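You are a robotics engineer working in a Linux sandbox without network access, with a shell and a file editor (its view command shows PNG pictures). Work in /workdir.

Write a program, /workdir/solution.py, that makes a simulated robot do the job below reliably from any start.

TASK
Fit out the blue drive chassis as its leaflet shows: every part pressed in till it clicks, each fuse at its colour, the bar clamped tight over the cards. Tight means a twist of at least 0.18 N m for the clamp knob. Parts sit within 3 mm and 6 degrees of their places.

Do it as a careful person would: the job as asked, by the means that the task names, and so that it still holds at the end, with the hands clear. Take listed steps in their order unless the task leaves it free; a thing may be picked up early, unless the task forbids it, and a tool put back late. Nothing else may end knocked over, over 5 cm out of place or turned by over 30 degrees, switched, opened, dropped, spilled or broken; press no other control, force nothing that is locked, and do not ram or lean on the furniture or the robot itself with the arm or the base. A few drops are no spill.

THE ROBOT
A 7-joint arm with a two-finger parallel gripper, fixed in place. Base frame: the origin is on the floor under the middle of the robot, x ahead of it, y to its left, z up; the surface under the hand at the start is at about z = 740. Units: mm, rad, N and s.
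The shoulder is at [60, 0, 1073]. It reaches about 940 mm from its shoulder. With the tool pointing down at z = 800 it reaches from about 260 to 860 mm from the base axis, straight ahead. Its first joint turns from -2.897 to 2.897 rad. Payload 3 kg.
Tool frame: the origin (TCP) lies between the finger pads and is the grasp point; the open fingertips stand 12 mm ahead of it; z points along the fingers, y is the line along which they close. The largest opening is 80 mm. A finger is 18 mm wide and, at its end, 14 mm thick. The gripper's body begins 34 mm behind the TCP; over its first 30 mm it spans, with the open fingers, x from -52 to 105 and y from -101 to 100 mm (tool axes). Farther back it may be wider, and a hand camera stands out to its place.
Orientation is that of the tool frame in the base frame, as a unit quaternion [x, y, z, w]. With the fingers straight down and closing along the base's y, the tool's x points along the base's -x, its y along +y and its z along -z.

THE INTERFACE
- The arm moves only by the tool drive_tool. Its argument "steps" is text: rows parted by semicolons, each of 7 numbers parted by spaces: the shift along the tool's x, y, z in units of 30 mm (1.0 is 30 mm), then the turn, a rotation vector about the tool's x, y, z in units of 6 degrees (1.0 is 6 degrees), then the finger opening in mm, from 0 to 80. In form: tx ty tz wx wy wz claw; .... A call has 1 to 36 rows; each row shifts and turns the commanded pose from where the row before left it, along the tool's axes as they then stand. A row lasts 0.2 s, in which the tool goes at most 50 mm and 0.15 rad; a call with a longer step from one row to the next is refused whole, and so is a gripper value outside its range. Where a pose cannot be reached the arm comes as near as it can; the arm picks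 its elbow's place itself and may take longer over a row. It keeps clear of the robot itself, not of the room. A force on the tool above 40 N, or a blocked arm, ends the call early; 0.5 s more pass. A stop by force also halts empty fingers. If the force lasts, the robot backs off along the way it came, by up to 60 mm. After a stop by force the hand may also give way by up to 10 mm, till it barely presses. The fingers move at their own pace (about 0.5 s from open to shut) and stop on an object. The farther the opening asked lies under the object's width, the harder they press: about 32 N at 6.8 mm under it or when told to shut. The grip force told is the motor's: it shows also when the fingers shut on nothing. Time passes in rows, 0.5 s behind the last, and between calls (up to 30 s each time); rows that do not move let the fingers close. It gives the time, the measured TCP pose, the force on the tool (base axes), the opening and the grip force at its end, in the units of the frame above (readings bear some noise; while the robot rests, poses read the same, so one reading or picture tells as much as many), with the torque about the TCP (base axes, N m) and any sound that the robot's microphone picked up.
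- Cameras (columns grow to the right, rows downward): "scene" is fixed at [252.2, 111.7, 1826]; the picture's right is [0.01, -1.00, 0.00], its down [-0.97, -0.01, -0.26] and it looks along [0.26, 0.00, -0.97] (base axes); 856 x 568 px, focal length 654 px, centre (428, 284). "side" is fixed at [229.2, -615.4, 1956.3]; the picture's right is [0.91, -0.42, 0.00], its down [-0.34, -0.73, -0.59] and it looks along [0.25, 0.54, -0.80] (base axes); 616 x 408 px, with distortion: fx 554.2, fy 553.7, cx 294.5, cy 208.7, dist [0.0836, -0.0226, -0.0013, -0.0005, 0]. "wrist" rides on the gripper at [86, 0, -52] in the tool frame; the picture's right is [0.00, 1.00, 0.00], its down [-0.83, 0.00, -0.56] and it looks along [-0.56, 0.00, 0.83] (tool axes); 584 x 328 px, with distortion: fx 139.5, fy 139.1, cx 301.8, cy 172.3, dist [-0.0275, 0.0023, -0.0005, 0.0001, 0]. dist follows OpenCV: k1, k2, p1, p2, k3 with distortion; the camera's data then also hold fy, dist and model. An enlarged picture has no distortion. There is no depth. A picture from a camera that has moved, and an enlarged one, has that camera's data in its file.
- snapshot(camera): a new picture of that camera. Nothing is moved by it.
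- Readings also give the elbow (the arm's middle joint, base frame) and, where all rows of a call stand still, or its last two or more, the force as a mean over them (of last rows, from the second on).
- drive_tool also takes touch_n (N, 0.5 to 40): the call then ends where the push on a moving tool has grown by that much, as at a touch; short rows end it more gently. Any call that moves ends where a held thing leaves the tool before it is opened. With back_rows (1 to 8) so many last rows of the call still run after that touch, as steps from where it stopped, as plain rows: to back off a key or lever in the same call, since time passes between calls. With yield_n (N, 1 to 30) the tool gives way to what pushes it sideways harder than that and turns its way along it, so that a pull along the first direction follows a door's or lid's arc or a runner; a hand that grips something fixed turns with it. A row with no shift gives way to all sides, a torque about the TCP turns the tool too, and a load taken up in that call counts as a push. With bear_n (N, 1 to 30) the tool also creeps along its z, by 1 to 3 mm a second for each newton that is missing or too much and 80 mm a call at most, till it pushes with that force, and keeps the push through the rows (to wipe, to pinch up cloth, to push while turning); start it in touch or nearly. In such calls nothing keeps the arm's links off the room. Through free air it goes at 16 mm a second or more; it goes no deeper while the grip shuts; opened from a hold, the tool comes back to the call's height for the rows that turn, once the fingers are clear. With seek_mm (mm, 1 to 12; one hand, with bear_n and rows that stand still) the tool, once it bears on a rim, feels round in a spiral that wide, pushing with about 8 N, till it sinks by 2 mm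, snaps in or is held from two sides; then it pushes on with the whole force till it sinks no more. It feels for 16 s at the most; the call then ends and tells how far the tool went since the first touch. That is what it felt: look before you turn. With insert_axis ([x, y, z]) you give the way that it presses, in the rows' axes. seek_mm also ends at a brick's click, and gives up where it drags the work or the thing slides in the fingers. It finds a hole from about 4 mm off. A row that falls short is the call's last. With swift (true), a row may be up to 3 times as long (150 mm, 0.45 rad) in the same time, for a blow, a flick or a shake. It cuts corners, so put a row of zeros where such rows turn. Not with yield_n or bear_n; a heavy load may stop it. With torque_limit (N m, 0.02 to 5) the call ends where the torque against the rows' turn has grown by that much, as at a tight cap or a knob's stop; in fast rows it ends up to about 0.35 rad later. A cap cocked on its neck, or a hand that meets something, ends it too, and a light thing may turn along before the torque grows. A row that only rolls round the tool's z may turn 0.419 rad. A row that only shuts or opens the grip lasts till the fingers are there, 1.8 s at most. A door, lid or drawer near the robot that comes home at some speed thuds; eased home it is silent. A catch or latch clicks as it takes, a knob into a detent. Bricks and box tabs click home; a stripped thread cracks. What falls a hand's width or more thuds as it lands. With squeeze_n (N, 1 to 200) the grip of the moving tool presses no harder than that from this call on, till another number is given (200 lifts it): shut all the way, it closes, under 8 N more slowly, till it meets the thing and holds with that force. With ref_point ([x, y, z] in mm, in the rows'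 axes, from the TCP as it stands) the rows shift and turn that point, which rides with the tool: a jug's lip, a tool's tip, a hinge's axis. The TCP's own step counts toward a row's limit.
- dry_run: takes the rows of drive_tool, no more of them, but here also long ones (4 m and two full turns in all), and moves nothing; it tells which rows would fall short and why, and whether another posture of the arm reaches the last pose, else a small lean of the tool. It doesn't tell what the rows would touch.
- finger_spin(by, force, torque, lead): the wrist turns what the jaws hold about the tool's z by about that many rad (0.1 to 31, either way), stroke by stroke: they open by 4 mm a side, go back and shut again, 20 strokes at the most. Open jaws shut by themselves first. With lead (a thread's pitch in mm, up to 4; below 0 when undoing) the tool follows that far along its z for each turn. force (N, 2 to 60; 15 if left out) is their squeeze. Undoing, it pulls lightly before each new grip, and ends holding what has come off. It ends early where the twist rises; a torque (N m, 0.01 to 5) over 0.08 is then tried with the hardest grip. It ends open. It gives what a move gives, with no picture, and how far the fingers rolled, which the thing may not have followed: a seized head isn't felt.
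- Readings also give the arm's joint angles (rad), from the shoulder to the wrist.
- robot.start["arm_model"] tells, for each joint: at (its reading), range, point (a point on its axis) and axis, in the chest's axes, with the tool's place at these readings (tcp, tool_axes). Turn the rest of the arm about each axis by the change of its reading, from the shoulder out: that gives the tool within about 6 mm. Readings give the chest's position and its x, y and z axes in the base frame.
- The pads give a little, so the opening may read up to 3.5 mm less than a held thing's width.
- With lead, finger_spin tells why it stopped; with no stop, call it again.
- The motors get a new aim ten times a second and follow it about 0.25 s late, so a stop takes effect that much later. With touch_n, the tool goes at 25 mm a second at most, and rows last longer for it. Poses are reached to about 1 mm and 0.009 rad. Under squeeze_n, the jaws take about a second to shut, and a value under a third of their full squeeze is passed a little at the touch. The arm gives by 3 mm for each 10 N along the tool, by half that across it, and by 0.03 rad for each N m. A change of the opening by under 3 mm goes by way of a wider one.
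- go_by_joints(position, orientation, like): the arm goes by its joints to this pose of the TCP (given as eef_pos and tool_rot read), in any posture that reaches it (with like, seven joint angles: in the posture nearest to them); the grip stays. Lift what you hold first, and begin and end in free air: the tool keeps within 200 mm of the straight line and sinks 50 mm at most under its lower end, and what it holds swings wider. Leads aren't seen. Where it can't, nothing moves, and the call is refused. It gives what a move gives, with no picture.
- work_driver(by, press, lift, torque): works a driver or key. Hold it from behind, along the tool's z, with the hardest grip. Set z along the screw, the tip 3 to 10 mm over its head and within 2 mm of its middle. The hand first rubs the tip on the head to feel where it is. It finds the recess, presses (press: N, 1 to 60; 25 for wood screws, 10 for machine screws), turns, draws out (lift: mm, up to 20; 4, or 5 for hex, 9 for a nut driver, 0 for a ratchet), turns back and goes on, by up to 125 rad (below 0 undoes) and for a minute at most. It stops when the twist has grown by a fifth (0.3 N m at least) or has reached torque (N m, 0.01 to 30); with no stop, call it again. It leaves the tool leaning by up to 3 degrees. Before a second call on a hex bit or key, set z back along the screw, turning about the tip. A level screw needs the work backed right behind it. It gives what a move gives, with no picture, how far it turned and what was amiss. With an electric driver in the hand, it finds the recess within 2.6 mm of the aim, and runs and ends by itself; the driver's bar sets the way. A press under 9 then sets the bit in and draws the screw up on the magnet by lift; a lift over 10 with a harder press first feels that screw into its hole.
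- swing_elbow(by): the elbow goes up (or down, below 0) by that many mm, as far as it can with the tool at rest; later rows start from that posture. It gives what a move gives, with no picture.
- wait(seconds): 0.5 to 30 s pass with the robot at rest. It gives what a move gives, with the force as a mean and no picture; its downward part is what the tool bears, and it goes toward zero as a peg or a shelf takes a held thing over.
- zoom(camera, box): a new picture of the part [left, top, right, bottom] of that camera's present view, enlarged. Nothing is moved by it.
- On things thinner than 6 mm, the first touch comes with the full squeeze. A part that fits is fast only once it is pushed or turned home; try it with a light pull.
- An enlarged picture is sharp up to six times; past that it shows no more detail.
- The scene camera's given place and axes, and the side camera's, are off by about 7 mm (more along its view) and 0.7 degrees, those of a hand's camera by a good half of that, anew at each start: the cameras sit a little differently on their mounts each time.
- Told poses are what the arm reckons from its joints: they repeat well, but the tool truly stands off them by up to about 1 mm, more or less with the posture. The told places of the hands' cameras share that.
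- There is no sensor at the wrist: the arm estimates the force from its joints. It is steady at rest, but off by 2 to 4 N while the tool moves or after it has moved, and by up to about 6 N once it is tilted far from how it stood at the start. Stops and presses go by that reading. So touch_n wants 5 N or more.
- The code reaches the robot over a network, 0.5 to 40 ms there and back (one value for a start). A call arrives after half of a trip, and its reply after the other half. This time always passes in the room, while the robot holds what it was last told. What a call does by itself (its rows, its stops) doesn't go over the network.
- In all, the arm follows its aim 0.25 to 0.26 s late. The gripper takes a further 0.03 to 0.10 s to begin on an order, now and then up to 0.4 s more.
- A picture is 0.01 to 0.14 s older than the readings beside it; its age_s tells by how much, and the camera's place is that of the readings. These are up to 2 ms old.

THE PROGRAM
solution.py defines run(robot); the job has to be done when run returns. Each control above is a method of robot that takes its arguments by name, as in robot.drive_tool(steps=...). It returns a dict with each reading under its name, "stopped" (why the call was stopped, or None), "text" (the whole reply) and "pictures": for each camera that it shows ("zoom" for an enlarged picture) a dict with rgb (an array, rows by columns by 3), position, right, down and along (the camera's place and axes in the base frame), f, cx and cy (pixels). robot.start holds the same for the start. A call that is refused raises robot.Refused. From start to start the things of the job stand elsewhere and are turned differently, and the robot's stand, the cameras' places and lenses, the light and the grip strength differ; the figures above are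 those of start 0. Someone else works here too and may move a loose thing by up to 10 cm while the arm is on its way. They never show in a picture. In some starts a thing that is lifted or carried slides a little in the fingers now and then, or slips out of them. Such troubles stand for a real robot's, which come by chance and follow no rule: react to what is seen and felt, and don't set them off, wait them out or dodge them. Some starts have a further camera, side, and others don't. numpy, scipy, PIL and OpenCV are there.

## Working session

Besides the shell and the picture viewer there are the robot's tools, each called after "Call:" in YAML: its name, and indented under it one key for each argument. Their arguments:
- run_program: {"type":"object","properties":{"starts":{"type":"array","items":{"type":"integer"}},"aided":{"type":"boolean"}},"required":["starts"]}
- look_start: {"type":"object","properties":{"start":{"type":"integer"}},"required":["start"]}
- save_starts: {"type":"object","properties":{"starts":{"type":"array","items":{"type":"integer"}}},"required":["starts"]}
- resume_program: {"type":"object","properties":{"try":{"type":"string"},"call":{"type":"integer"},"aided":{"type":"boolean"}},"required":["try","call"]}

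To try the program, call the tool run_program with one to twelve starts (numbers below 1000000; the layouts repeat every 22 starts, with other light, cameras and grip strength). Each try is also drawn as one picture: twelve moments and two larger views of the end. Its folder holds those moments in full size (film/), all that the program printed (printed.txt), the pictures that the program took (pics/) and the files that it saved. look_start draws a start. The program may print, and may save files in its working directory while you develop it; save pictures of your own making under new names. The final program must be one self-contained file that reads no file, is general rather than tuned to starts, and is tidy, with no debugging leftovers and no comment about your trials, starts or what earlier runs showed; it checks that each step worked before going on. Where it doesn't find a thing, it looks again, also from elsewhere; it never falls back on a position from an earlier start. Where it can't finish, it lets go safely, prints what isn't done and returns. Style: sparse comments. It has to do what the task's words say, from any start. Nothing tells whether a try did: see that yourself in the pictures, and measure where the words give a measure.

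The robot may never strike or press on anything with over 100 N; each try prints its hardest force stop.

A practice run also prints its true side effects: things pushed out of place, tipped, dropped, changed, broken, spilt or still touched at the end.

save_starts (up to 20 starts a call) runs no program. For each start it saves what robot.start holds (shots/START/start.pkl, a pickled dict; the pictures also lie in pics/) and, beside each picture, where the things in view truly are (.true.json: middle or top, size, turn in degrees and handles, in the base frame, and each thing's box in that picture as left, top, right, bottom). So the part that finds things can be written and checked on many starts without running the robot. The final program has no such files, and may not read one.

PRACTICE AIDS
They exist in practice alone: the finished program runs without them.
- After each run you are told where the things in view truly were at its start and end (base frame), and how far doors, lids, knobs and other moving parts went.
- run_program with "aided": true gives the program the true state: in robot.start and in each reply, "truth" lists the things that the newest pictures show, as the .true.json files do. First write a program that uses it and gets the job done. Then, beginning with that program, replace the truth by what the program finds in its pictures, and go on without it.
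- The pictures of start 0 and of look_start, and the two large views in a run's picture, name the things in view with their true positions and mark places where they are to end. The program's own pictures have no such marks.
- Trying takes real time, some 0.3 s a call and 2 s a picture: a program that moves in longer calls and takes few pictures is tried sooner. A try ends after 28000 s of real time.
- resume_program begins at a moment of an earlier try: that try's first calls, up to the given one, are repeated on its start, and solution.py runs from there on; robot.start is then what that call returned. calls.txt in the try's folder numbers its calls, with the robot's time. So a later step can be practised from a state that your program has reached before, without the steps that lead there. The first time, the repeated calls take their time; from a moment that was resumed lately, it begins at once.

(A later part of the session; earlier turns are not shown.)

View /workdir/runs/014_start0/film.png

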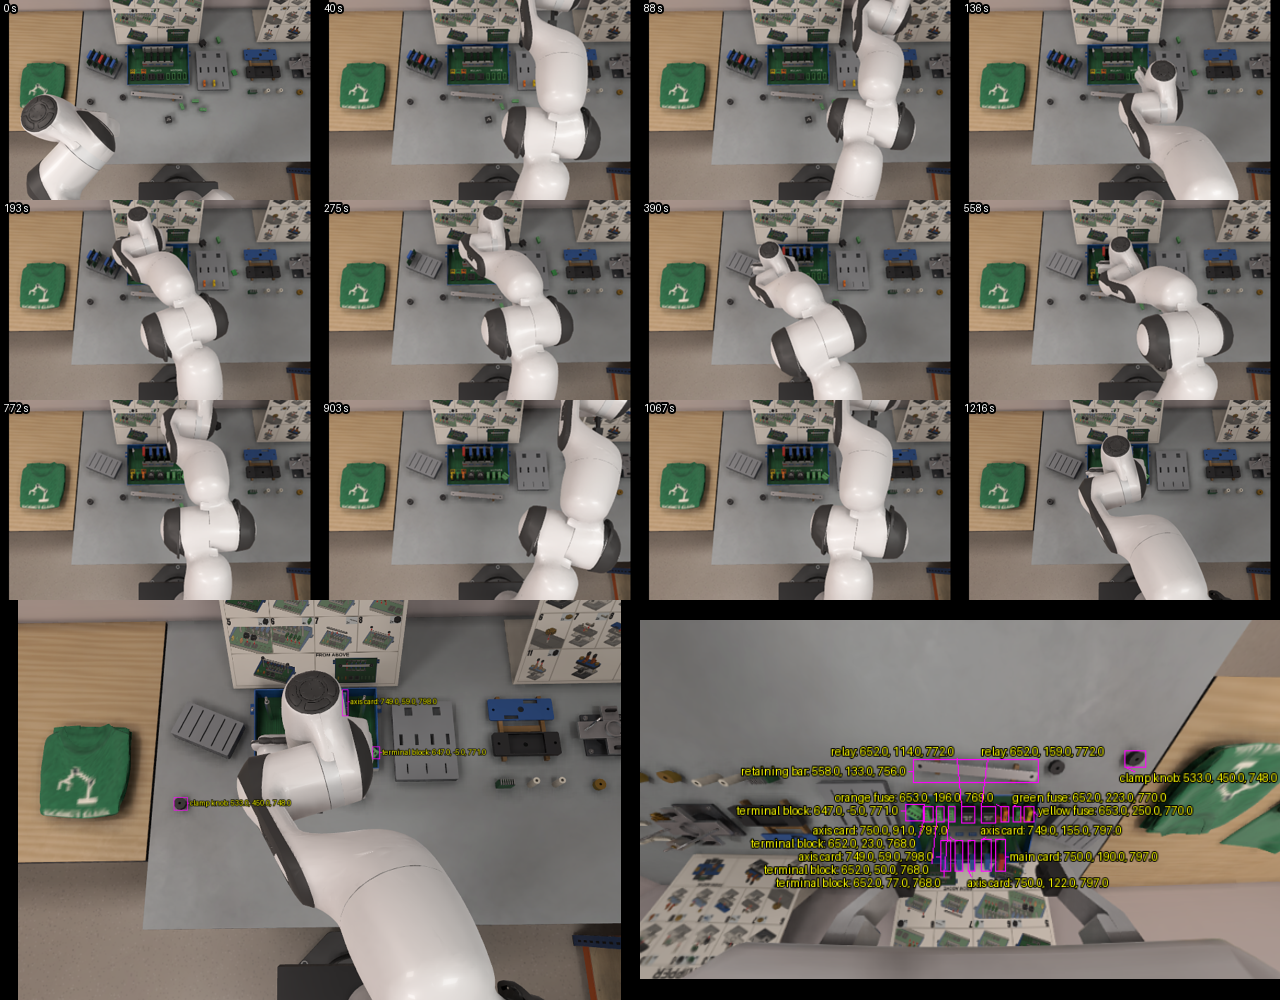

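```bash
cd /workdir; awk 'NR>200' runs/014_start0/log.txt | grep '^#' | cut -c1-150 | head -150; grep -n "^6[2-5][0-9]\." runs/014_start0/log.txt | cut -c1-330 | sed 's/ q \[[^]]*\]//' 
```

```text
# deliver 1.6 True [ 41.5 -32.   99. ] 0.0 4.74
# in hand 61 axis card [ 0.07 -0.04 -0.15  0.03  0.26  0.05] merit 0.78 moved 0.5
# chassis [ 0.03  0.37 -0.06 -0.07 -0.03  0.02] 0.76
# pushed to 1.57 False
# sought to -0.39 True
# seated 62 [-0.07  0.5   0.45  0.16 -0.13  0.34] 286 0.86
# DONE axis card 52.24
# plan axis card [ 34.65 319.07  80.72] cost 2.08 home True tilt 5.64 opening 23.8 [-0.61  0.   -2.18]
# sight 63 axis card [ 0.14 -0.4   0.02  0.19 -0.41 -0.13] 153 0.91
# in hand 64 axis card [-1.58 -0.05  0.75 -0.02  0.89 -0.04] merit 0.77 moved 1.92
# deliver 0.32 True [ 41.5 -64.   99. ] 0.0 5.67
# in hand 65 axis card [ 0.25  0.01 -0.19 -0.09 -0.01  0.04] merit 0.64 moved 0.34
# chassis [ 0.15  0.33 -0.02 -0.02  0.02 -0.01] 0.82
# pushed to 0.02 True
# seated 66 [-0.12  0.03  1.24  0.18  0.13 -0.28] 152 0.93
# DONE axis card 54.46
# plan yellow fuse [ -98.05 -265.01   27.68] cost 0.13 home True tilt 0.56 opening 20.9 [-0.    0.   -4.75]
# sight 67 yellow fuse [-0.65 -0.08  0.02 -0.04  0.27  0.04] 77 0.94
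# in hand 68 yellow fuse [ 0.07 -0.08  0.44  0.11  0.46 -0.05] merit 0.52 moved 0.61
# deliver 0.0 True [-56.5 125.   44.6] 0.0 0.39
# in hand 69 yellow fuse [ 2.3  -0.06 -0.88  0.06 -1.59 -0.04] merit 0.64 moved 2.73
# chassis [-0.09  0.54  0.23  0.03  0.03  0.01] 0.77
# pushed to 1.43 True
# seated 70 [ 0.04 -0.13  1.82  0.15 -0.1   0.02] 77 0.93
# DONE yellow fuse 57.76
# plan green fuse [ -35.82 -374.31    4.47] cost 28.01 home False tilt 35.0 opening 39.94 [ 0.   11.8  -4.93]
# sight 71 green fuse [ 0.05 -0.02 -0.2  -0.32 -0.52 -0.01] 124 0.85
# in hand 72 green fuse [-0.19 -0.17  0.27  0.12 -0.7  -0.17] merit 0.71 moved 0.73
# deliver 14.47 False [ -23.28 -279.13   39.12] 13.04 41.44
# in hand 73 green fuse [ 0.67 -0.1  -0.31  0.07 -0.21 -0.08] merit 0.73 moved 0.76
# set down 0.52
# confirm green fuse [ -23.2  -281.67   28.41] 0.15
# examine [ -23.2  -281.67   28.41] [('green fuse', np.float64(0.91), np.float64(0.37))] [74, 75, 76]
# found green fuse [ -24.12 -283.83   27.9 ] up [ 0.01 -0.01  1.  ] yaw -0.07 merit 0.91
# plan green fuse [ -24.12 -283.83   27.9 ] cost 0.23 home True tilt 4.74 opening 20.9 [ 0.7   0.   -2.78]
# sight 77 green fuse [-0.32 -0.2  -0.02  0.28 -0.15  0.08] 77 0.94
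# in hand 78 green fuse [ 2.09 -0.15 -0.1   0.15 -0.33 -0.1 ] merit 0.57 moved 2.12
# deliver -0.14 True [-56.5  98.   44.6] 0.0 4.75
# in hand 79 green fuse [ 0.08 -0.04 -0.23  0.03  0.14 -0.02] merit 0.65 moved 0.31
# chassis [-0.18  0.26  0.21  0.03  0.03  0.02] 0.8
# pushed to 1.04 True
# seated 80 [ 0.03  0.22  1.27  0.05 -0.07 -0.1 ] 77 0.89
# DONE green fuse 62.85
# plan orange fuse [ -98.15 -218.85   28.1 ] cost 0.11 home True tilt 4.67 opening 20.9 [ 0.7   0.   -2.78]
# sight 81 orange fuse [-0.18 -0.13 -0.05  0.03  0.09  0.11] 77 0.92
# in hand 82 orange fuse [ 2.19 -0.13 -0.22  0.09  0.36 -0.09] merit 0.55 moved 2.39
# deliver -0.06 True [-56.5  71.   44.6] 0.0 5.55
# in hand 83 orange fuse [ 0.23 -0.08 -0.25  0.1  -0.31 -0.06] merit 0.68 moved 0.41
# chassis [-0.03  0.45  0.1  -0.01  0.02  0.03] 0.81
# pushed to 1.01 True
# seated 84 [-0.04  0.14  1.23 -0.02  0.11  0.08] 77 0.95
# DONE orange fuse 66.14
# plan relay [-269.03  -45.38   22.24] cost 0.1 home True tilt 0.37 opening 39.8 [-0.  0. -1.]
# sight 85 relay [ 0.41  0.39 -0.09  0.24 -0.38 -0.16] 130 0.97
# in hand 86 relay [-0.37 -0.15  0.16  0.17  1.67 -0.05] merit 0.79 moved 0.8
# deliver 0.04 True [-56.5  33.   49. ] 0.0 2.04
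# in hand 87 relay [-0.14 -0.01  0.21 -0.    0.19  0.02] merit 0.73 moved 0.29
# chassis [ 0.    0.3   0.14 -0.02  0.05  0.02] 0.83
# pushed to 2.88 False
# sought to -0.62 True
# seated 88 [ 0.11  0.28 -0.03  0.09 -0.04 -0.14] 122 0.86
# DONE relay 69.87
# plan relay [ 122.29 -226.65   13.6 ] cost 39.52 home False tilt 5.37 opening 39.8 [  7.27   0.   -21.67]
# sight 89 relay [-0.15 -0.68  0.33 -0.09  0.44  0.37] 185 0.93
# in hand 90 relay [-0.16 -0.1   0.33 -0.11 -0.42  0.01] merit 0.79 moved 0.53
# deliver 37.03 False [-237.02  120.     13.88] 93.0 1.34
# in hand 91 relay [-0.27  0.03  0.22 -0.01 -0.32  0.07] merit 0.73 moved 0.48
# set down 0.89
# confirm relay [-249.92  120.02   14.52] 0.79
# found relay [-250.37  120.     13.56] up [ 1. -0. -0.] yaw -30.69 merit 0.79
# plan relay [-250.37  120.     13.56] cost 15.06 home False tilt 45.21 opening 39.8 [  2.83   0.   -10.17]
# sight 95 relay [ 0.08 -0.19 -0.22  0.03 -0.06 -0.04] 114 0.89
# in hand 96 relay [-0.75 -0.12 -0.69  0.13  0.42 -0.12] merit 0.79 moved 1.16
# deliver 13.12 False [-251.35  117.66   36.61] 12.0 33.56
# in hand 97 relay [ 0.44 -0.01 -0.08 -0.04 -1.79  0.04] merit 0.77 moved 0.94
# set down 0.64
# confirm relay [-250.04  120.08   23.73] 0.11
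# examine [-250.04  120.08   23.73] [('relay', np.float64(0.99), np.float64(0.1))] [98, 100, 99]
# found relay [-248.    123.83   22.36] up [0.   0.01 1.  ] yaw -119.83 merit 0.99
# plan relay [-248.    123.83   22.36] cost 0.11 home True tilt 0.46 opening 39.8 [-0.  0. -1.]
# sight 101 relay [ 0.83 -0.37  0.01 -0.37 -0.25  0.17] 132 0.98
# in hand 102 relay [ 1.57 -0.14  0.26  0.14 -0.22 -0.1 ] merit 0.82 moved 1.64
# deliver 0.0 True [-56.5 -12.   49. ] 0.0 0.34
# in hand 103 relay [-0.11  0.01  2.8  -0.01  1.19  0.04] merit 0.74 moved 3.09
# deliver 0.01 True [-56.5 -12.   49. ] 0.0 0.89
# in hand 104 relay [-0.09 -0.01  0.02 -0.02 -0.05  0.02] merit 0.81 moved 0.12
# chassis [ 0.11  0.15 -0.22 -0.01  0.08  0.06] 0.84
# pushed to 0.65 False
# sought to 0.14 True
# seated 105 [ 0.21  0.34  0.37  0.22  0.11 -0.2 ] 122 0.9
# DONE relay 80.86
# plan terminal block [-181.6  -173.3    18.49] cost 0.21 home True tilt 4.95 opening 25.0 [ 0.61  0.   -2.43]
# sight 106 terminal block [-0.44 -0.31  0.06  0.21  0.03  0.52] 134 0.92
# in hand 107 terminal block [ 0.3  -0.16  0.28  0.11  0.56 -0.11] merit 0.77 moved 0.72
# deliver -0.04 True [-56.5 -48.   42. ] 0.0 5.52
# in hand 108 terminal block [ 0.65 -0.05 -0.44  0.02 -0.01 -0.01] merit 0.81 moved 0.79
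# chassis [-0.07  0.28 -0.13 -0.02  0.06  0.06] 0.84
# pushed to 5.99 False
# pressed -0.49 True
# seated 109 [-0.14  0.35  0.52  0.04 -0.02 -0.13] 101 0.83
# DONE terminal block 84.09
# plan terminal block [-222.99 -206.77   18.45] cost 0.2 home True tilt 0.79 opening 25.0 [-0.   0.   6.6]
# sight 110 terminal block [ 0.24  0.19 -0.    0.3  -0.12  0.03] 134 0.93
# in hand 111 terminal block [ 0.33 -0.07  0.27  0.02 -0.62 -0.04] merit 0.5 moved 0.51
# deliver -3.88 True [-56.5 -75.   42. ] 0.0 0.46
# in hand 112 terminal block [-0.03 -0.05  0.17  0.02 -1.08 -0.01] merit 0.63 moved 0.81
# chassis [ 0.12  0.2  -0.18 -0.04  0.02  0.04] 0.86
# pushed to 5.91 False
# pressed -0.31 True
# seated 113 [-0.21  0.32  0.11 -0.04 -0.02 -0.01] 102 0.82
# DONE terminal block 86.97
# plan terminal block [ 137.34 -306.07   17.77] cost 2.73 home True tilt 5.66 opening 25.0 [2.59 0.   6.89]
# sight 114 terminal block [ 0.88  0.27  0.02  0.33 -0.07  0.08] 134 0.93
# in hand 115 terminal block [-0.46 -0.19  0.26  0.14  1.01 -0.16] merit 0.75 moved 0.6
# deliver -3.52 True [ -56.5 -102.    42. ] 0.0 6.03
# TROUBLE the terminal block slipped out of the fingers
# confirm terminal block [ -56.66 -101.56   41.83] 0.28
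# examine [ -56.66 -101.56   41.83] [('terminal block', np.float64(0.28), np.float64(0.32))] [116, 118, 117]
# examine [ -55.95 -100.26   31.33] [('terminal block', np.float64(0.16), np.float64(0.37))] [116, 119, 120, 118, 117]
# spots green [[-207, -108, 32], [-84, 12, 24], [-84, 45, 24], [-189, -105, 28], [-84, -6, 23], [-81, -33, 24]]
# examine [-206.66 -107.56   31.96] [('green fuse', np.float64(0.28), np.float64(0.23)), ('terminal block', np.float64(0.82), np.float64(0.25))] [125,
# examine [-83.66  12.44  24.29] [('green fuse', np.float64(0.11), np.float64(0.13)), ('terminal block', np.float64(-0.28), np.float64(0.27))] [128, 1
# examine [-83.66  45.44  23.6 ] [('green fuse', np.float64(0.21), np.float64(0.02)), ('terminal block', np.float64(0.07), np.float64(0.05))] [130, 12
# examine [-90.49  52.24  30.9 ] [('green fuse', np.float64(-0.21), np.float64(0.07)), ('terminal block', np.float64(0.1), np.float64(0.1))] [130, 129
# examine [-188.66 -104.56   28.35] [('green fuse', np.float64(0.41), np.float64(0.67)), ('terminal block', np.float64(0.94), np.float64(0.76))] [125,
# examine [-83.66  -5.56  23.28] [('green fuse', np.float64(-0.08), np.float64(0.14)), ('terminal block', np.float64(-0.12), np.float64(0.31))] [128, 
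# examine [-80.66 -32.56  23.63] [('green fuse', np.float64(0.32), np.float64(0.08)), ('terminal block', np.float64(0.12), np.float64(0.14))] [132, 11
# examine [-86.08 -42.45  25.03] [('green fuse', np.float64(0.07), np.float64(0.02)), ('terminal block', np.float64(-0.17), np.float64(0.29))] [132, 1
# spots green [[-207, -109, 30], [-138, -436, 11], [-141, -454, 6], [138, -130, 33], [141, 80, 35], [-81, 110, 21]]
# examine [-207.  -109.    30.4] [('green fuse', np.float64(0.42), np.float64(0.46)), ('terminal block', np.float64(0.58), np.float64(0.17))] [125, 12
# examine [-206.22 -109.91   18.38] [('green fuse', np.float64(0.3), np.float64(0.49)), ('terminal block', np.float64(0.97), np.float64(0.38))] [125, 
# examine [-138.   -436.     10.85] [('green fuse', np.float64(0.31), np.float64(0.33)), ('terminal block', np.float64(0.31), np.float64(0.19))] [148,
# examine [-135.61 -444.85   15.17] [('green fuse', np.float64(0.41), np.float64(0.07)), ('terminal block', np.float64(0.26), np.float64(0.08))] [148,
# examine [-141.   -454.      6.39] [('green fuse', np.float64(0.4), np.float64(0.18)), ('terminal block', np.float64(0.36), np.float64(0.18))] [148, 
# examine [-134.3  -455.29   14.33] [('green fuse', np.float64(0.29), np.float64(0.2)), ('terminal block', np.float64(0.24), np.float64(0.02))] [148, 
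# examine [ 138.   -130.     33.16] [('green fuse', np.float64(-0.02), np.float64(0.04)), ('terminal block', np.float64(-0.24), np.float64(0.01))] [15
# examine [141.    80.    35.06] [('green fuse', np.float64(-0.04), np.float64(0.09)), ('terminal block', np.float64(0.02), np.float64(0.55))] [156, 1
# examine [-81.   110.    21.48] [('green fuse', np.float64(0.11), np.float64(0.04)), ('terminal block', np.float64(-0.15), np.float64(0.3))] [159, 13
# plan terminal block [-206.48 -109.7    18.78] cost 0.32 home True tilt 1.23 opening 25.0 [-0.   0.   6.6]
# sight 160 terminal block [ 0.36  0.12 -0.    0.18 -0.15 -0.23] 132 0.89
# in hand 161 terminal block [-0.12 -0.16  0.14 -0.02  0.84 -0.06] merit 0.73 moved 0.53
# deliver -3.87 True [ -56.5 -102.    42. ] 0.0 0.79
# in hand 162 terminal block [ 0.15 -0.05 -0.15 -0.08  0.19  0.05] merit 0.74 moved 0.33
# chassis [ 0.21  0.23 -0.16 -0.04  0.02  0.03] 0.76
# pushed to 7.18 False
# pressed -0.27 True
# seated 163 [-0.08  0.36  0.42  0.07 -0.03 -0.22] 100 0.84
# DONE terminal block 126.13
# spots green [[-138, -436, 12], [138, -139, 33], [-84, 131, 25], [-84, 113, 26], [-81, 53, 24], [-84, 95, 26]]
# examine [-138.   -436.     11.55] [('green fuse', np.float64(0.2), np.float64(0.43)), ('terminal block', np.float64(0.34), np.float64(0.09))] [175, 
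500:620.3 [-57.02 -73.65  60.98] tilt [-0.05  1.38] yaw -0.0 err [-0.41  0.74  0.34] F [1.1, -0.7, 0.4] w 11.9 31.7 
501:621.0 [-56.22 -74.45  59.68] tilt [-0.05  1.38] yaw -0.0 err [ 0.04  0.54 -0.69] F [2.0, -0.6, 1.3] w 11.9 31.4 
502:621.9 [-55.62 -73.84  55.08] tilt [0.06 1.38] yaw 0.1 err [ 0.64  1.15 -0.09] F [1.0, 0.5, 2.6] w 11.9 31.6 
504:622.8 [-55.62 -74.84  55.08] tilt [0.06 1.38] yaw 0.1 err [ 0.64  0.15 -0.1 ] F [1.5, 0.0, 1.3] w 14.8 0.1 
505:623.9 [-55.62 -74.86  67.78] tilt [0.06 1.38] yaw 0.1 err [ 0.65  0.15 -0.24] F [1.0, -0.9, -0.9] w 14.8 0.1 
506:624.6 [-55.62 -74.78  85.48] tilt [0.07 1.27] yaw 0.1 err [ 0.65  0.23 -0.02] F [1.6, -0.3, -0.4] w 14.8 0.0 
507:626.1 [-56.72 -74.95  65.18] tilt [0.07 0.12] yaw 0.1 err [-0.22  0.05 -0.32] F [0.4, -0.9, 1.0] w 0.0 24.8 
508:627.4 [-55.62 -75.14  53.58] tilt [0.07 0.01] yaw 0.1 err [ 0.95 -0.15  4.19] F [-4.6, 0.0, 10.1] w 0.0 25.0 heard: snap
510:628.5 [-56.32 -75.06  69.68] tilt [0.07 0.01] yaw 0.1 err [ 0.26 -0.07  0.29] F [0.5, -0.4, -1.5] w 0.0 24.9 
514:630.6 [-56.81 -75.31 117.48] tilt [0.07 0.01] yaw 0.1 err [-0.24 -0.33 -0.03] F [2.4, 0.0, -1.6] w 0.0 25.3 
515:633.9 [ 139.27 -305.59   58.28] tilt [ 0.96 -5.65] yaw 15.5 err [-0.32 -0.44  0.77] F [-0.1, -1.3, 2.6] w 24.9 0.2 
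517:634.8 [ 140.17 -304.18   44.08] tilt [ 0.96 -5.65] yaw 15.5 err [-0.2   0.53  0.54] F [0.2, -1.3, 1.6] w 24.9 0.0 
518:635.7 [ 139.77 -304.27   34.78] tilt [ 0.96 -5.65] yaw 15.5 err [-0.62  0.53  0.67] F [-0.4, 0.0, 2.6] w 24.9 0.0 
519:636.8 [ 139.77 -304.27   34.68] tilt [ 0.96 -5.65] yaw 15.5 err [-0.62  0.53  0.57] F [-0.5, -0.2, 2.2] w 11.9 32.7 
520:638.3 [ 140.47 -304.29   55.68] tilt [ 0.96 -5.65] yaw 15.5 err [0.08 0.51 0.37] F [-0.7, 0.3, 0.9] w 11.9 32.1 
523:642.0 [ -54.99 -101.35   65.75] tilt [ 0.06 -5.95] yaw -0.2 err [-0.14  0.46 -0.12] F [0.5, 1.6, -0.9] w 0.0 24.8 
525:642.8 [ -54.59 -101.95   67.25] tilt [ 0.06 -6.07] yaw -0.2 err [  0.26  -0.14 -18.62] F [0.3, -0.3, 0.7] w 0.0 25.1 stopped in row 1: the held thing left the tool; the commanded pose is now the measured one
526:644.7 [  25.59 -144.73  217.59] tilt [0.07 0.01] yaw -30.1 err [-0.77  0.1  -1.44] F [0.2, -0.2, 1.7] w 80.0 0.0 
527:646.4 [-88.29 -82.53 181.88] tilt [0.07 0.01] yaw -30.1 err [ 0.05  0.16 -0.8 ] F [0.0, -1.7, 0.9] w 80.0 0.0 
528:647.3 [-88.19 -82.63 181.78] tilt [0.07 0.01] yaw -30.1 err [ 0.13  0.01 -0.62] F [-0.1, -1.5, 1.2] w 80.0 0.1 out of reach, approached as far as the arm can: row 1
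529:649.2 [-12.93 -52.53 182.1 ] tilt [-0.08  0.22] yaw -59.8 err [-0.4   0.2  -0.57] F [-1.0, 0.9, 1.5] w 80.0 0.1 
532:654.1 [ -42.29 -163.46  171.67] tilt [0.29 0.07] yaw 30.1 err [ 0.36  0.29 -0.49] F [3.3, 2.2, -1.2] w 80.0 0.1 
533:655.3 [ -42.19 -163.76  171.37] tilt [-0.04 -0.02] yaw 30.1 err [ 0.33 -0.11 -0.62] F [2.8, 0.5, 0.8] w 80.0 0.2 out of reach, approached as far as the arm can: row 1
534:658.0 [   6.05 -120.3   172.12] tilt [-0.01  0.25] yaw 89.9 err [ 0.37  0.19 -0.05] F [2.0, -1.2, -0.5] w 80.0 0.0 
```

```bash
cd /workdir; cat src/10_geometry.py src/20_models.py src/35_parts.py
```

```text
"""Fits out the drive chassis: cards, fuses, relays, terminal blocks, bar and knobs.

Lengths are in mm. Poses are 4x4 matrices in the chassis frame (origin on the table under
its middle, x to its back, y to its left). A part's origin is the middle of its top face.
"""
from contextlib import suppress
from dataclasses import dataclass
from functools import cached_property, lru_cache
from itertools import product

import cv2
import numpy as np
from scipy import ndimage
from scipy.spatial.transform import Rotation
import pickle, time, traceback  #dbg

X, Y, Z = np.eye(3)
inv = np.linalg.inv
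norm = np.linalg.norm
np.set_printoptions(precision=2, suppress=True, linewidth=170)  #dbg
LOG, SHOTS, INHAND = [], [], []  #dbg
def note(*a): LOG.append('# ' + ' '.join(str(round(x, 2) if isinstance(x, (float, np.floating)) else x) for x in a))  #dbg


class Trouble(Exception):
    """A step did not work out."""


# ---------------------------------------------------------------- geometry

def pose(R, p):
    R = np.asarray(R, float)
    T = np.zeros(R.shape[:-2] + (4, 4))
    T[..., :3, :3], T[..., :3, 3], T[..., 3, 3] = R, p, 1
    return T


def shift(x=0., y=0., z=0.):
    return pose(np.eye(3), (x, y, z))


def twist(v):
    v = np.asarray(v, float)
    return pose(Rotation.from_rotvec(v[..., 3:]).as_matrix(), v[..., :3])


def untwist(T):
    return np.r_[T[:3, 3], Rotation.from_matrix(T[:3, :3]).as_rotvec()]


def turn(axis, degrees):
    return twist(np.r_[0, 0, 0, axis * np.radians(degrees)])


def apply(T, points):
    points = np.asarray(points, float)
    moved = points @ np.swapaxes(T[..., :3, :3], -1, -2)
    return moved + (T[..., :3, 3] if points.ndim == 1 else T[..., None, :3, 3])


def unit(v):
    return v / (norm(v, axis=-1, keepdims=True) + 1e-12)


def swing(a, b):
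    """The shortest rotation vector from direction a to direction b."""
    axis = np.cross(a, b)
    return unit(axis) * np.arctan2(norm(axis), a @ b)


def spin(rotvec):
    return twist(np.r_[0, 0, 0, rotvec])


def heading(v):
    return np.degrees(np.arctan2(v[1], v[0]))


def lean(T):
    return np.degrees(np.arccos(np.clip(T[..., 2, 2], -1, 1)))


def ring(x, y, radius, count, phase=0.):
    angles = phase + np.arange(count) * 2 * np.pi / count
    return np.column_stack([x + radius * np.cos(angles), y + radius * np.sin(angles)])


def oblong(x, y, dx, dy):
    return np.array([(-1, -1), (1, -1), (1, 1), (-1, 1)]) * (dx / 2, dy / 2) + (x, y)


DOWN = turn(Y, 180)


@dataclass
class Solid:
    """A convex prism: normals @ p <= offsets. The corners are two rings, low then high."""
    normals: np.ndarray
    offsets: np.ndarray
    corners: np.ndarray

    def placed(self, T):
        normals = self.normals @ T[:3, :3].T
        return Solid(normals, self.offsets + normals @ T[:3, 3], apply(T, self.corners))

    def outside(self, points):
        return (points @ self.normals.T - self.offsets).max(-1)

    def skin(self, step):
        """Points all over the surface, edges included."""
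        low, high = np.split(self.corners, 2)
        n = len(low)
        quads = [(low[i], low[i - 1], high[i], high[i - 1]) for i in range(n)]
        quads += [(r[i], r[i + 1], r[-i - 1], r[-i - 2]) for r in (low, high) for i in range((n - 1) // 2)]
        points = []
        for a, b, c, d in quads:
            s = np.linspace(0, 1, int(max(norm(b - a), norm(d - c)) / step) + 2)[:, None, None]
            t = np.linspace(0, 1, int(max(norm(c - a), norm(d - b)) / step) + 2)[None, :, None]
            points.append(((a + s * (b - a)) * (1 - t) + (c + s * (d - c)) * t).reshape(-1, 3))
        return np.unique(np.concatenate(points).round(1), axis=0)


def first_hit(solids, eye, rays, shrink=0.):
    """For each ray, the multiple of its length at which it first enters a solid."""
    reach = np.full(len(rays), np.inf)
    directions = unit(rays)
    for solid in solids:
        middle = solid.corners.mean(0)
        radius, distance = norm(solid.corners - middle, axis=1).max(), norm(middle - eye)
        bound = np.sqrt(distance ** 2 - radius ** 2) if distance > radius else -np.inf
        near = np.flatnonzero(directions @ (middle - eye) >= bound)
        if len(near):
            rate = solid.normals @ rays[near].T + 1e-12
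            t = (solid.offsets - shrink - solid.normals @ eye)[:, None] / rate
            enter, leave = np.where(rate < 0, t, 0).max(0), np.where(rate > 0, t, np.inf).min(0)
            reach[near] = np.minimum(reach[near], np.where(enter < leave, enter, np.inf))
    return reach


class Shape:
    """Convex solids together with the edges and marks that a camera sees of them."""

    def __init__(self, step=1.5):
        self.solids, self.lines, self.step = [], [], step

    def prism(self, outline, low, high, axis=2, edges="top side bottom", bevel=0., solid=True):
        outline = np.array(outline, float)
        order = np.argsort([(axis + 1) % 3, (axis + 2) % 3, axis])

        def lift(flat, level):
            return np.column_stack([flat, np.full(len(flat), level)])[:, order]

        out = unit((np.roll(outline, -1, 0) - outline)[:, ::-1] * (1, -1))
        out *= np.sign(((outline - outline.mean(0)) * out).sum(1))[:, None]
        sides, up = lift(out, 0), np.eye(3)[axis]
        lower, upper = lift(outline, low), lift(outline, high)
        if solid:
            offsets = np.r_[(sides * lower).sum(1), high, -low]
            self.solids.append(Solid(np.vstack([sides, up, -up]), offsets, np.vstack([lower, upper])))
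        for i, side in enumerate(sides):
            j = (i + 1) % len(sides)
            choice = {"top": (upper[i], upper[j], side, up, bevel),
                      "bottom": (lower[i], lower[j], side, -up, bevel),
                      "side": (lower[i], upper[i], sides[i - 1], side, bevel),
                      "foot": (lower[i], lower[j], side, side, 0)}
            self.lines += [choice[name] for name in edges.split()]

    def box(self, x, y, dx, dy, low, high, **options):
        self.prism(oblong(x, y, dx, dy), low, high, **options)

    def mark(self, points, normal, closed=True):
        points = np.array(points, float)
        for i in range(0 if closed else 1, len(points)):
            self.lines.append((points[i - 1], points[i], normal, normal, 0))

    def print_on_top(self, outline, level):
        self.mark([(x, y, level) for x, y in outline], Z)

    def placed(self, T):
        return [solid.placed(T) for solid in self.solids]

    @cached_property
    def corners(self):
        return np.concatenate([solid.corners for solid in self.solids])

    @cached_property
    def samples(self):
        rows = []
        for a, b, first, second, bevel in self.lines:
            length = norm(b - a)
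            count, spare = max(1, round((length - 1.5) / self.step)), min(.75 / length, .3)
            for t in spare + (1 - 2 * spare) * (np.arange(count) + .5) / count:
                rows.append((a + t * (b - a), (b - a) / length, first, second, [bevel]))
        return [np.array(column, float) for column in zip(*rows)]

    def edges_from(self, eye):
        """Points on the edges that face the eye, and their directions."""
        points, along, first, second, bevel = self.samples
        sight = unit(eye - points)
        a, b = (first * sight).sum(1), (second * sight).sum(1)
        ridge = first + second
        rim = unit(np.cross(along, sight))
        rim *= np.sign((rim * ridge).sum(1))[:, None]
        bulge = np.where((a * b < 0)[:, None], rim, unit(ridge))
        points = points + bevel * (bulge - 2 * ridge / (ridge ** 2).sum(1)[:, None])
        facing = np.maximum(a, b) > .08
        return points[facing], along[facing]


# ---------------------------------------------------------------- the kit and the hand

ROW_X, CAGE_X, SOCKET_TOP, BOARD_TOP, GUIDE_TOP = -56.5, 41.5, 23., 12.4, 57.3
CARD_YS, FUSE_YS, RELAY_YS = (64, 32, 0, -32, -64), (125, 98, 71), (33, -12)
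BLOCK_YS, POST_YS, POST_TOP, STUD_TOP = (-48, -75, -102, -129), (112.2, -112.2), 100.5, 121.4
TRAY_TOP, RACK_TOP, RACK_PITCH, RACK_CARD_TOP = 17.5, 26., 30., 90.
TRAY_POCKETS = [(3, y) for y in (-57, -19, 19, 57)]


def chassis_shape():
    s = Shape(3.)
    s.box(-96.9, 0, 2.75, 299.1, 0, 22, edges="top side")
    s.box(96.9, 0, 2.75, 299.1, 0, 50, edges="top side")
    s.box(0, 0, 196.6, 299.1, 0, BOARD_TOP, edges="")
    s.print_on_top(oblong(0, 0, 191.1, 293.6), BOARD_TOP)
    for side in (-1, 1):
        low, high = sorted((side * 149.55, side * 146.8))
        s.prism([(0, -98.3), (0, 98.3), (50, 98.3), (22, -98.3)], low, high, axis=1, edges="")
        for y in (low, high):
            s.mark([(-98.3, y, 22), (98.3, y, 50)], Z, False)
        s.box(71.3, side * 157.8, 30, 16.4, 0, 3, edges="")
        s.prism(ring(71.3, side * 158.5, 6, 8), 3, 9, edges="")
        s.box(CAGE_X + side * 42.2, 0, 2.8, 149.2, BOARD_TOP, GUIDE_TOP, edges="top side foot")
        s.box(CAGE_X + side * 37, 0, 7.4, 149.2, BOARD_TOP, GUIDE_TOP - .5, edges="")
        for y in (-48, -16, 16, 48):
            s.print_on_top(oblong(CAGE_X + side * 35.9, y, 5.4, 23.1), GUIDE_TOP)
    for y in POST_YS:
        s.prism(ring(CAGE_X, y, 6.3, 6), BOARD_TOP, POST_TOP, edges="top")
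        s.prism(ring(CAGE_X, y, 3, 8), POST_TOP, STUD_TOP, edges="")
    for y in CARD_YS:
        s.box(CAGE_X, y, 66, 9.9, BOARD_TOP, SOCKET_TOP, edges="top")
        s.mark([(-2.1, y + dy, z) for dy, z in oblong(0, 44.5, 19.8, 8.4)], -X)
    for y in FUSE_YS:
        s.box(ROW_X, y, 34.8, 15, BOARD_TOP, SOCKET_TOP, edges="top side foot", bevel=.5)
        s.mark([(x, y + dy, BOARD_TOP) for x, dy in oblong(-17.3, 0, 10, 24.3)], Z, False)
        for dx in (-8, 8):
            s.print_on_top(oblong(ROW_X + dx, y, 10.2, 3.8), SOCKET_TOP - .3)
    for y in RELAY_YS:
        s.box(ROW_X, y, 31.8, 31.8, BOARD_TOP, SOCKET_TOP, edges="top foot", bevel=.5)
        for dy in (-8, 8):
            s.print_on_top(oblong(ROW_X, y + dy, 26.1, 3.8), SOCKET_TOP - .3)
    for y in BLOCK_YS:
        s.box(ROW_X, y, 35.1, 15.1, BOARD_TOP, SOCKET_TOP + .2, edges="top", bevel=.3)
        s.print_on_top(oblong(ROW_X, y, 29.4, 9.5), SOCKET_TOP)
    return s


def tray_shape():
    s = Shape(3.)
    s.box(0, 0, 198, 150, 0, TRAY_TOP, edges="top", bevel=.5)
    holes = [oblong(-71.3, y, 26.4, 3.15) for y in (-46, 0, 46)]
    holes += [oblong(x, y, 28.4, 8.25) for x, y in TRAY_POCKETS]
    holes += [oblong(78, y, 22.3, 19) for y in (-35, 35)]
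    for hole in holes:
        s.print_on_top(hole, TRAY_TOP)
    return s


def rack_shape():
    s = Shape(3.)
    s.box(0, 0, 92, 156, 0, RACK_TOP, edges="top", bevel=.5)
    for k in range(-2, 3):
        s.print_on_top(oblong(0, k * RACK_PITCH, 78, 3), RACK_TOP)
    return s


def leaflet_shape():
    s = Shape(3.)
    s.prism([(0, 0), (0, 250), (420, 250), (420, 242)], -210.5, 210.5, axis=1, edges="")
    s.mark([(115, -210.5, 200), (0, -210.5, 0), (0, 210.5, 0), (115, 210.5, 200)], unit(np.array([-1, 0, .58])), False)
    return s


def rests_shape():
    s = Shape()
    for x in (-80, 80):
        s.box(x, 0, 11, 37, -20, -8)
    return s


def wall_shape():
    s = Shape()
    s.box(400, 0, 180, 1500, 0, 900)
    return s


def add_blade(shape, x, y, width, top, tip):
    a, b = x - width / 2, x + width / 2
    outline = [(top, a), (top, b), (tip + 2.2, b), (tip, b - 1.5), (tip, a + 1.5), (tip + 2.2, a)]
    shape.prism(outline, y - .75, y + .75, axis=1, edges="top bottom")


def fuse_shape():
    s = Shape()
    s.box(0, 0, 28.8, 8.9, -21.5, 0, bevel=.7)
    for x in (-8, 8):
        add_blade(s, x, 0, 8.3, -21.5, -31.5)
    return s


def relay_shape():
    s = Shape()
    s.box(0, 0, 27.8, 27.8, -26, 0, bevel=1.2)
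    for x, y in product((-7.2, 7.2), (-8, 8)):
        add_blade(s, x, y, 6.7, -26, -35.5)
    return s


def block_shape():
    s = Shape()
    s.box(0, 0, 30.9, 13, -18.8, 0, bevel=.8)
    s.box(0, 0, 27, 7.1, -28, -18.8, edges="side bottom")
    for x in (-11.4, -3.8, 3.8, 11.4):
        s.print_on_top(ring(x, 0, 2.7, 8), .2)
        for side in (-1, 1):
            s.mark([(u, side * 6.5, z) for u, z in oblong(x, -8.9, 4.5, 6.2)], side * Y)
    return s


def knob_shape():
    s = Shape()
    s.prism(ring(0, 0, 14.5, 10), -12, 0, edges="top bottom")
    s.prism(ring(0, 0, 8, 10), -17, -12, edges="bottom")
    s.print_on_top(ring(0, 0, 3, 12), 0)
    s.mark([(x, y, -17) for x, y in ring(0, 0, 3, 12)], -Z)
    return s


def bar_shape():
    s = Shape(3.)
    s.box(0, 0, 248, 20, -8, 0, edges="top bottom")
    for x in POST_YS:
        s.print_on_top(ring(x, 0, 3.8, 16), 0)
    return s


def card_shape(heat_sink):
    s = Shape()
    s.box(0, 0, 40, 11.8, -18.3, 0, bevel=1.2)
    s.box(0, 0, 76, 2.1, -76, -16)
    s.box(-11.3, 0, 36.5, 2.1, -84, -76, edges="bottom")
    if heat_sink:
        s.box(0, -6, 28, 10, -50, -24, edges="top")
    return s


@lru_cache(None)
def finger_shape(opening):
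    s = Shape()
    for side in (-1, 1):
        profile = [(0, 12), (14, 12), (14, -4), (26, -24), (26, -34), (0, -34)]
        for part in (profile[:3] + [(0, -4)], [(0, -4)] + profile[2:]):
            s.prism([(side * (opening / 2 + y), z) for y, z in part], -9, 9, axis=0, edges="")
    return s


def palm_shape():
    s = Shape()
    s.prism([(-34, -20), (-34, 20), (-60, 30), (-100, 30), (-100, -30), (-60, -30)], -101, 101, axis=1)
    s.box(-42, 0, 24, 60, -100, -45)
    s.prism([(-45, 97), (-66, 111), (-82, 90), (-60, 74)], -24, 24, axis=1)
    s.box(58, 0, 60, 48, -90, -64)
    s.prism(ring(0, 0, 48, 12), -290, -100)
    return s


CHASSIS, TRAY, RACK = chassis_shape(), tray_shape(), rack_shape()
LEAFLET, RESTS, WALL, PALM = leaflet_shape(), rests_shape(), wall_shape(), palm_shape()


# ---------------------------------------------------------------- kinds of parts

def upright_on(up):
    """The rotation that brings a direction of a part to the top."""
    up = unit(np.array(up, float))
    return spin(swing(up, Z)) if up[2] > -.999 else turn(X, 180)


@dataclass(eq=False)
class Kind:
    """Size is that of the body, which the fingers may hold; sink is how deep it enters a holder.

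    Set down upright on the level, it rights itself from a lean of up to steady degrees.
    """
    name: str
    shape: Shape
    colours: tuple
    size: tuple
    sink: float = 0.
    marks: tuple = ()
    steady: float = 0.
    blades: bool = False
    round: bool = False
    symmetric: bool = True

    @cached_property
    def middle(self):
        return np.array([0, 0, -self.size[2] / 2])

    @cached_property
    def skin(self):
        return np.concatenate([solid.skin(5) for solid in self.shape.solids])

    @cached_property
    def outline(self):
        """A few samples of the coloured edges, for the coarse search."""
        points, along, first, second, _ = self.shape.samples
        bare = (points[:, 2] < -self.size[2] - .1) & self.blades
        keep = np.flatnonzero((first != second).any(1) & ~bare)
        keep = keep[np.linspace(0, len(keep) - 1, 72).astype(int)]
        return points[keep] - self.middle, along[keep], first[keep], second[keep]

    @cached_property
    def attitudes(self):
        """Ways to stand, lie or lean on the level, with the body's middle over the origin."""
        angles = np.radians(np.arange(0, 181, 15))
        ups = [(np.sin(a), 0, np.cos(a)) for a in angles]
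        if not self.round:
            ups += [(0, np.sin(a), np.cos(a)) for a in angles[1:-1]] + list(product((1,), (-1, 1), (-1, 1)))
            ups += [(np.cos(a), np.sin(a), 0) for a in angles[1:-1] if abs(np.cos(a)) > .1]
        if not self.symmetric:
            ups += [(-x, -y, z) for x, y, z in ups if np.hypot(x, y) > .1]
        poses = []
        for up in ups:
            T = upright_on(up) @ shift(*-self.middle)
            T = shift(z=-apply(T, self.shape.corners)[:, 2].min()) @ T
            period = 360 if abs(up[2]) < .999 or not self.symmetric else 36 if self.round else 180
            poses += [turn(Z, yaw) @ T for yaw in range(0, period, 10)]
        return np.array(poses)

    @cached_property
    def lookalikes(self):
        """The turns about the body's middle that leave its outline much the same."""
        turns = [np.eye(4), turn(X, 180)] + ([] if self.symmetric else [turn(Z, 180), turn(Y, 180)])
        if np.ptp(self.size) < 3:
            turns = [a @ b for a in turns + [turn(axis, way) for axis in (X, Y) for way in (90, -90)]
                     for b in (np.eye(4), turn(Z, 90))]
        return [shift(*self.middle) @ T @ shift(*-self.middle) for T in turns]

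    @cached_property
    def faces(self):
        """Points on the body's faces, their normals, and whether they lie on print or holes."""
        half, points, normals = np.array(self.size) / 2, [], []
        for axis, side in product(range(3), (-1, 1)):
            spans = [[side * h] if i == axis else np.linspace(2 - h, h - 2, int(h * 1.3)) for i, h in enumerate(half)]
            face = np.array(list(product(*spans))) + self.middle
            points.append(face)
            normals.append(np.tile(side * np.eye(3)[axis], (len(face), 1)))
        points, normals = np.concatenate(points), np.concatenate(normals)
        flush = abs(self.shape.solids[0].outside(points - 1.5 * normals) + 1.5) < .6
        points, normals = points[flush], normals[flush]
        marked = np.zeros(len(points), bool)
        for centre, size in self.marks:
            marked |= (abs(points - centre) <= np.array(size) / 2).all(1)
        return points, normals, marked


FUSES = [Kind(f"{colour} fuse", fuse_shape(), (colour,), (28.8, 8.9, 21.5), 10, [((0, 0, 0), (9, 5, 1))], blades=True)
         for colour in ("yellow", "green", "orange")]
RELAY = Kind("relay", relay_shape(), ("dark",), (27.8, 27.8, 26), 9.5,
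             [((x, 0, 0), (4.6, 18, 1)) for x in (-3.7, 3.7)], steady=12, blades=True)
BLOCK = Kind("terminal block", block_shape(), ("green",), (30.9, 13, 18.8), 9.2,
             [((x, 0, z), size) for x in (-11.4, -3.8, 3.8, 11.4) for z, size in ((0, (5, 5, 1)), (-8.9, (4.5, 14, 6.2)))],
             steady=5)
KNOB = Kind("knob", knob_shape(), ("dark",), (27.6, 27.6, 12), 4, [((0, 0, 0), (5.5, 5.5, 1))], steady=15, round=True)
BAR = Kind("bar", bar_shape(), (), (248, 20, 8), 21, steady=10)
MAIN_CARD = Kind("main card", card_shape(False), ("red", "green"), (40, 11.8, 18.3), 42, symmetric=False)
AXIS_CARD = Kind("axis card", card_shape(True), ("blue", "green"), (40, 11.8, 18.3), 42, symmetric=False)
CARDS, SMALL_PARTS = [MAIN_CARD, AXIS_CARD], [*FUSES, RELAY, BLOCK, KNOB]

SEATS = [(kind, shift(CAGE_X, y, 99)) for kind, y in zip([MAIN_CARD] + 4 * [AXIS_CARD], CARD_YS)]
SEATS += [(kind, shift(ROW_X, y, 44.6)) for kind, y in zip(FUSES, FUSE_YS)]
SEATS += [(RELAY, shift(ROW_X, y, 49)) for y in RELAY_YS] + [(BLOCK, shift(ROW_X, y, 42)) for y in BLOCK_YS]
SEATS += [(BAR, shift(CAGE_X, 0, 108.4) @ turn(Z, 90))] + [(KNOB, shift(CAGE_X, y, 125.3)) for y in POST_YS]


@dataclass(eq=False)
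class Part:
    """A part at pose T; while it is held, grasp is the tool's pose in its frame."""
    kind: Kind
    T: np.ndarray
    merit: float = 0.
    fitted: bool = False
    doubted: bool = False
    grasp: np.ndarray = None

    @property
    def middle(self):
        return apply(self.T, self.kind.middle)

    @property
    def solids(self):
        return self.kind.shape.placed(self.T)
```

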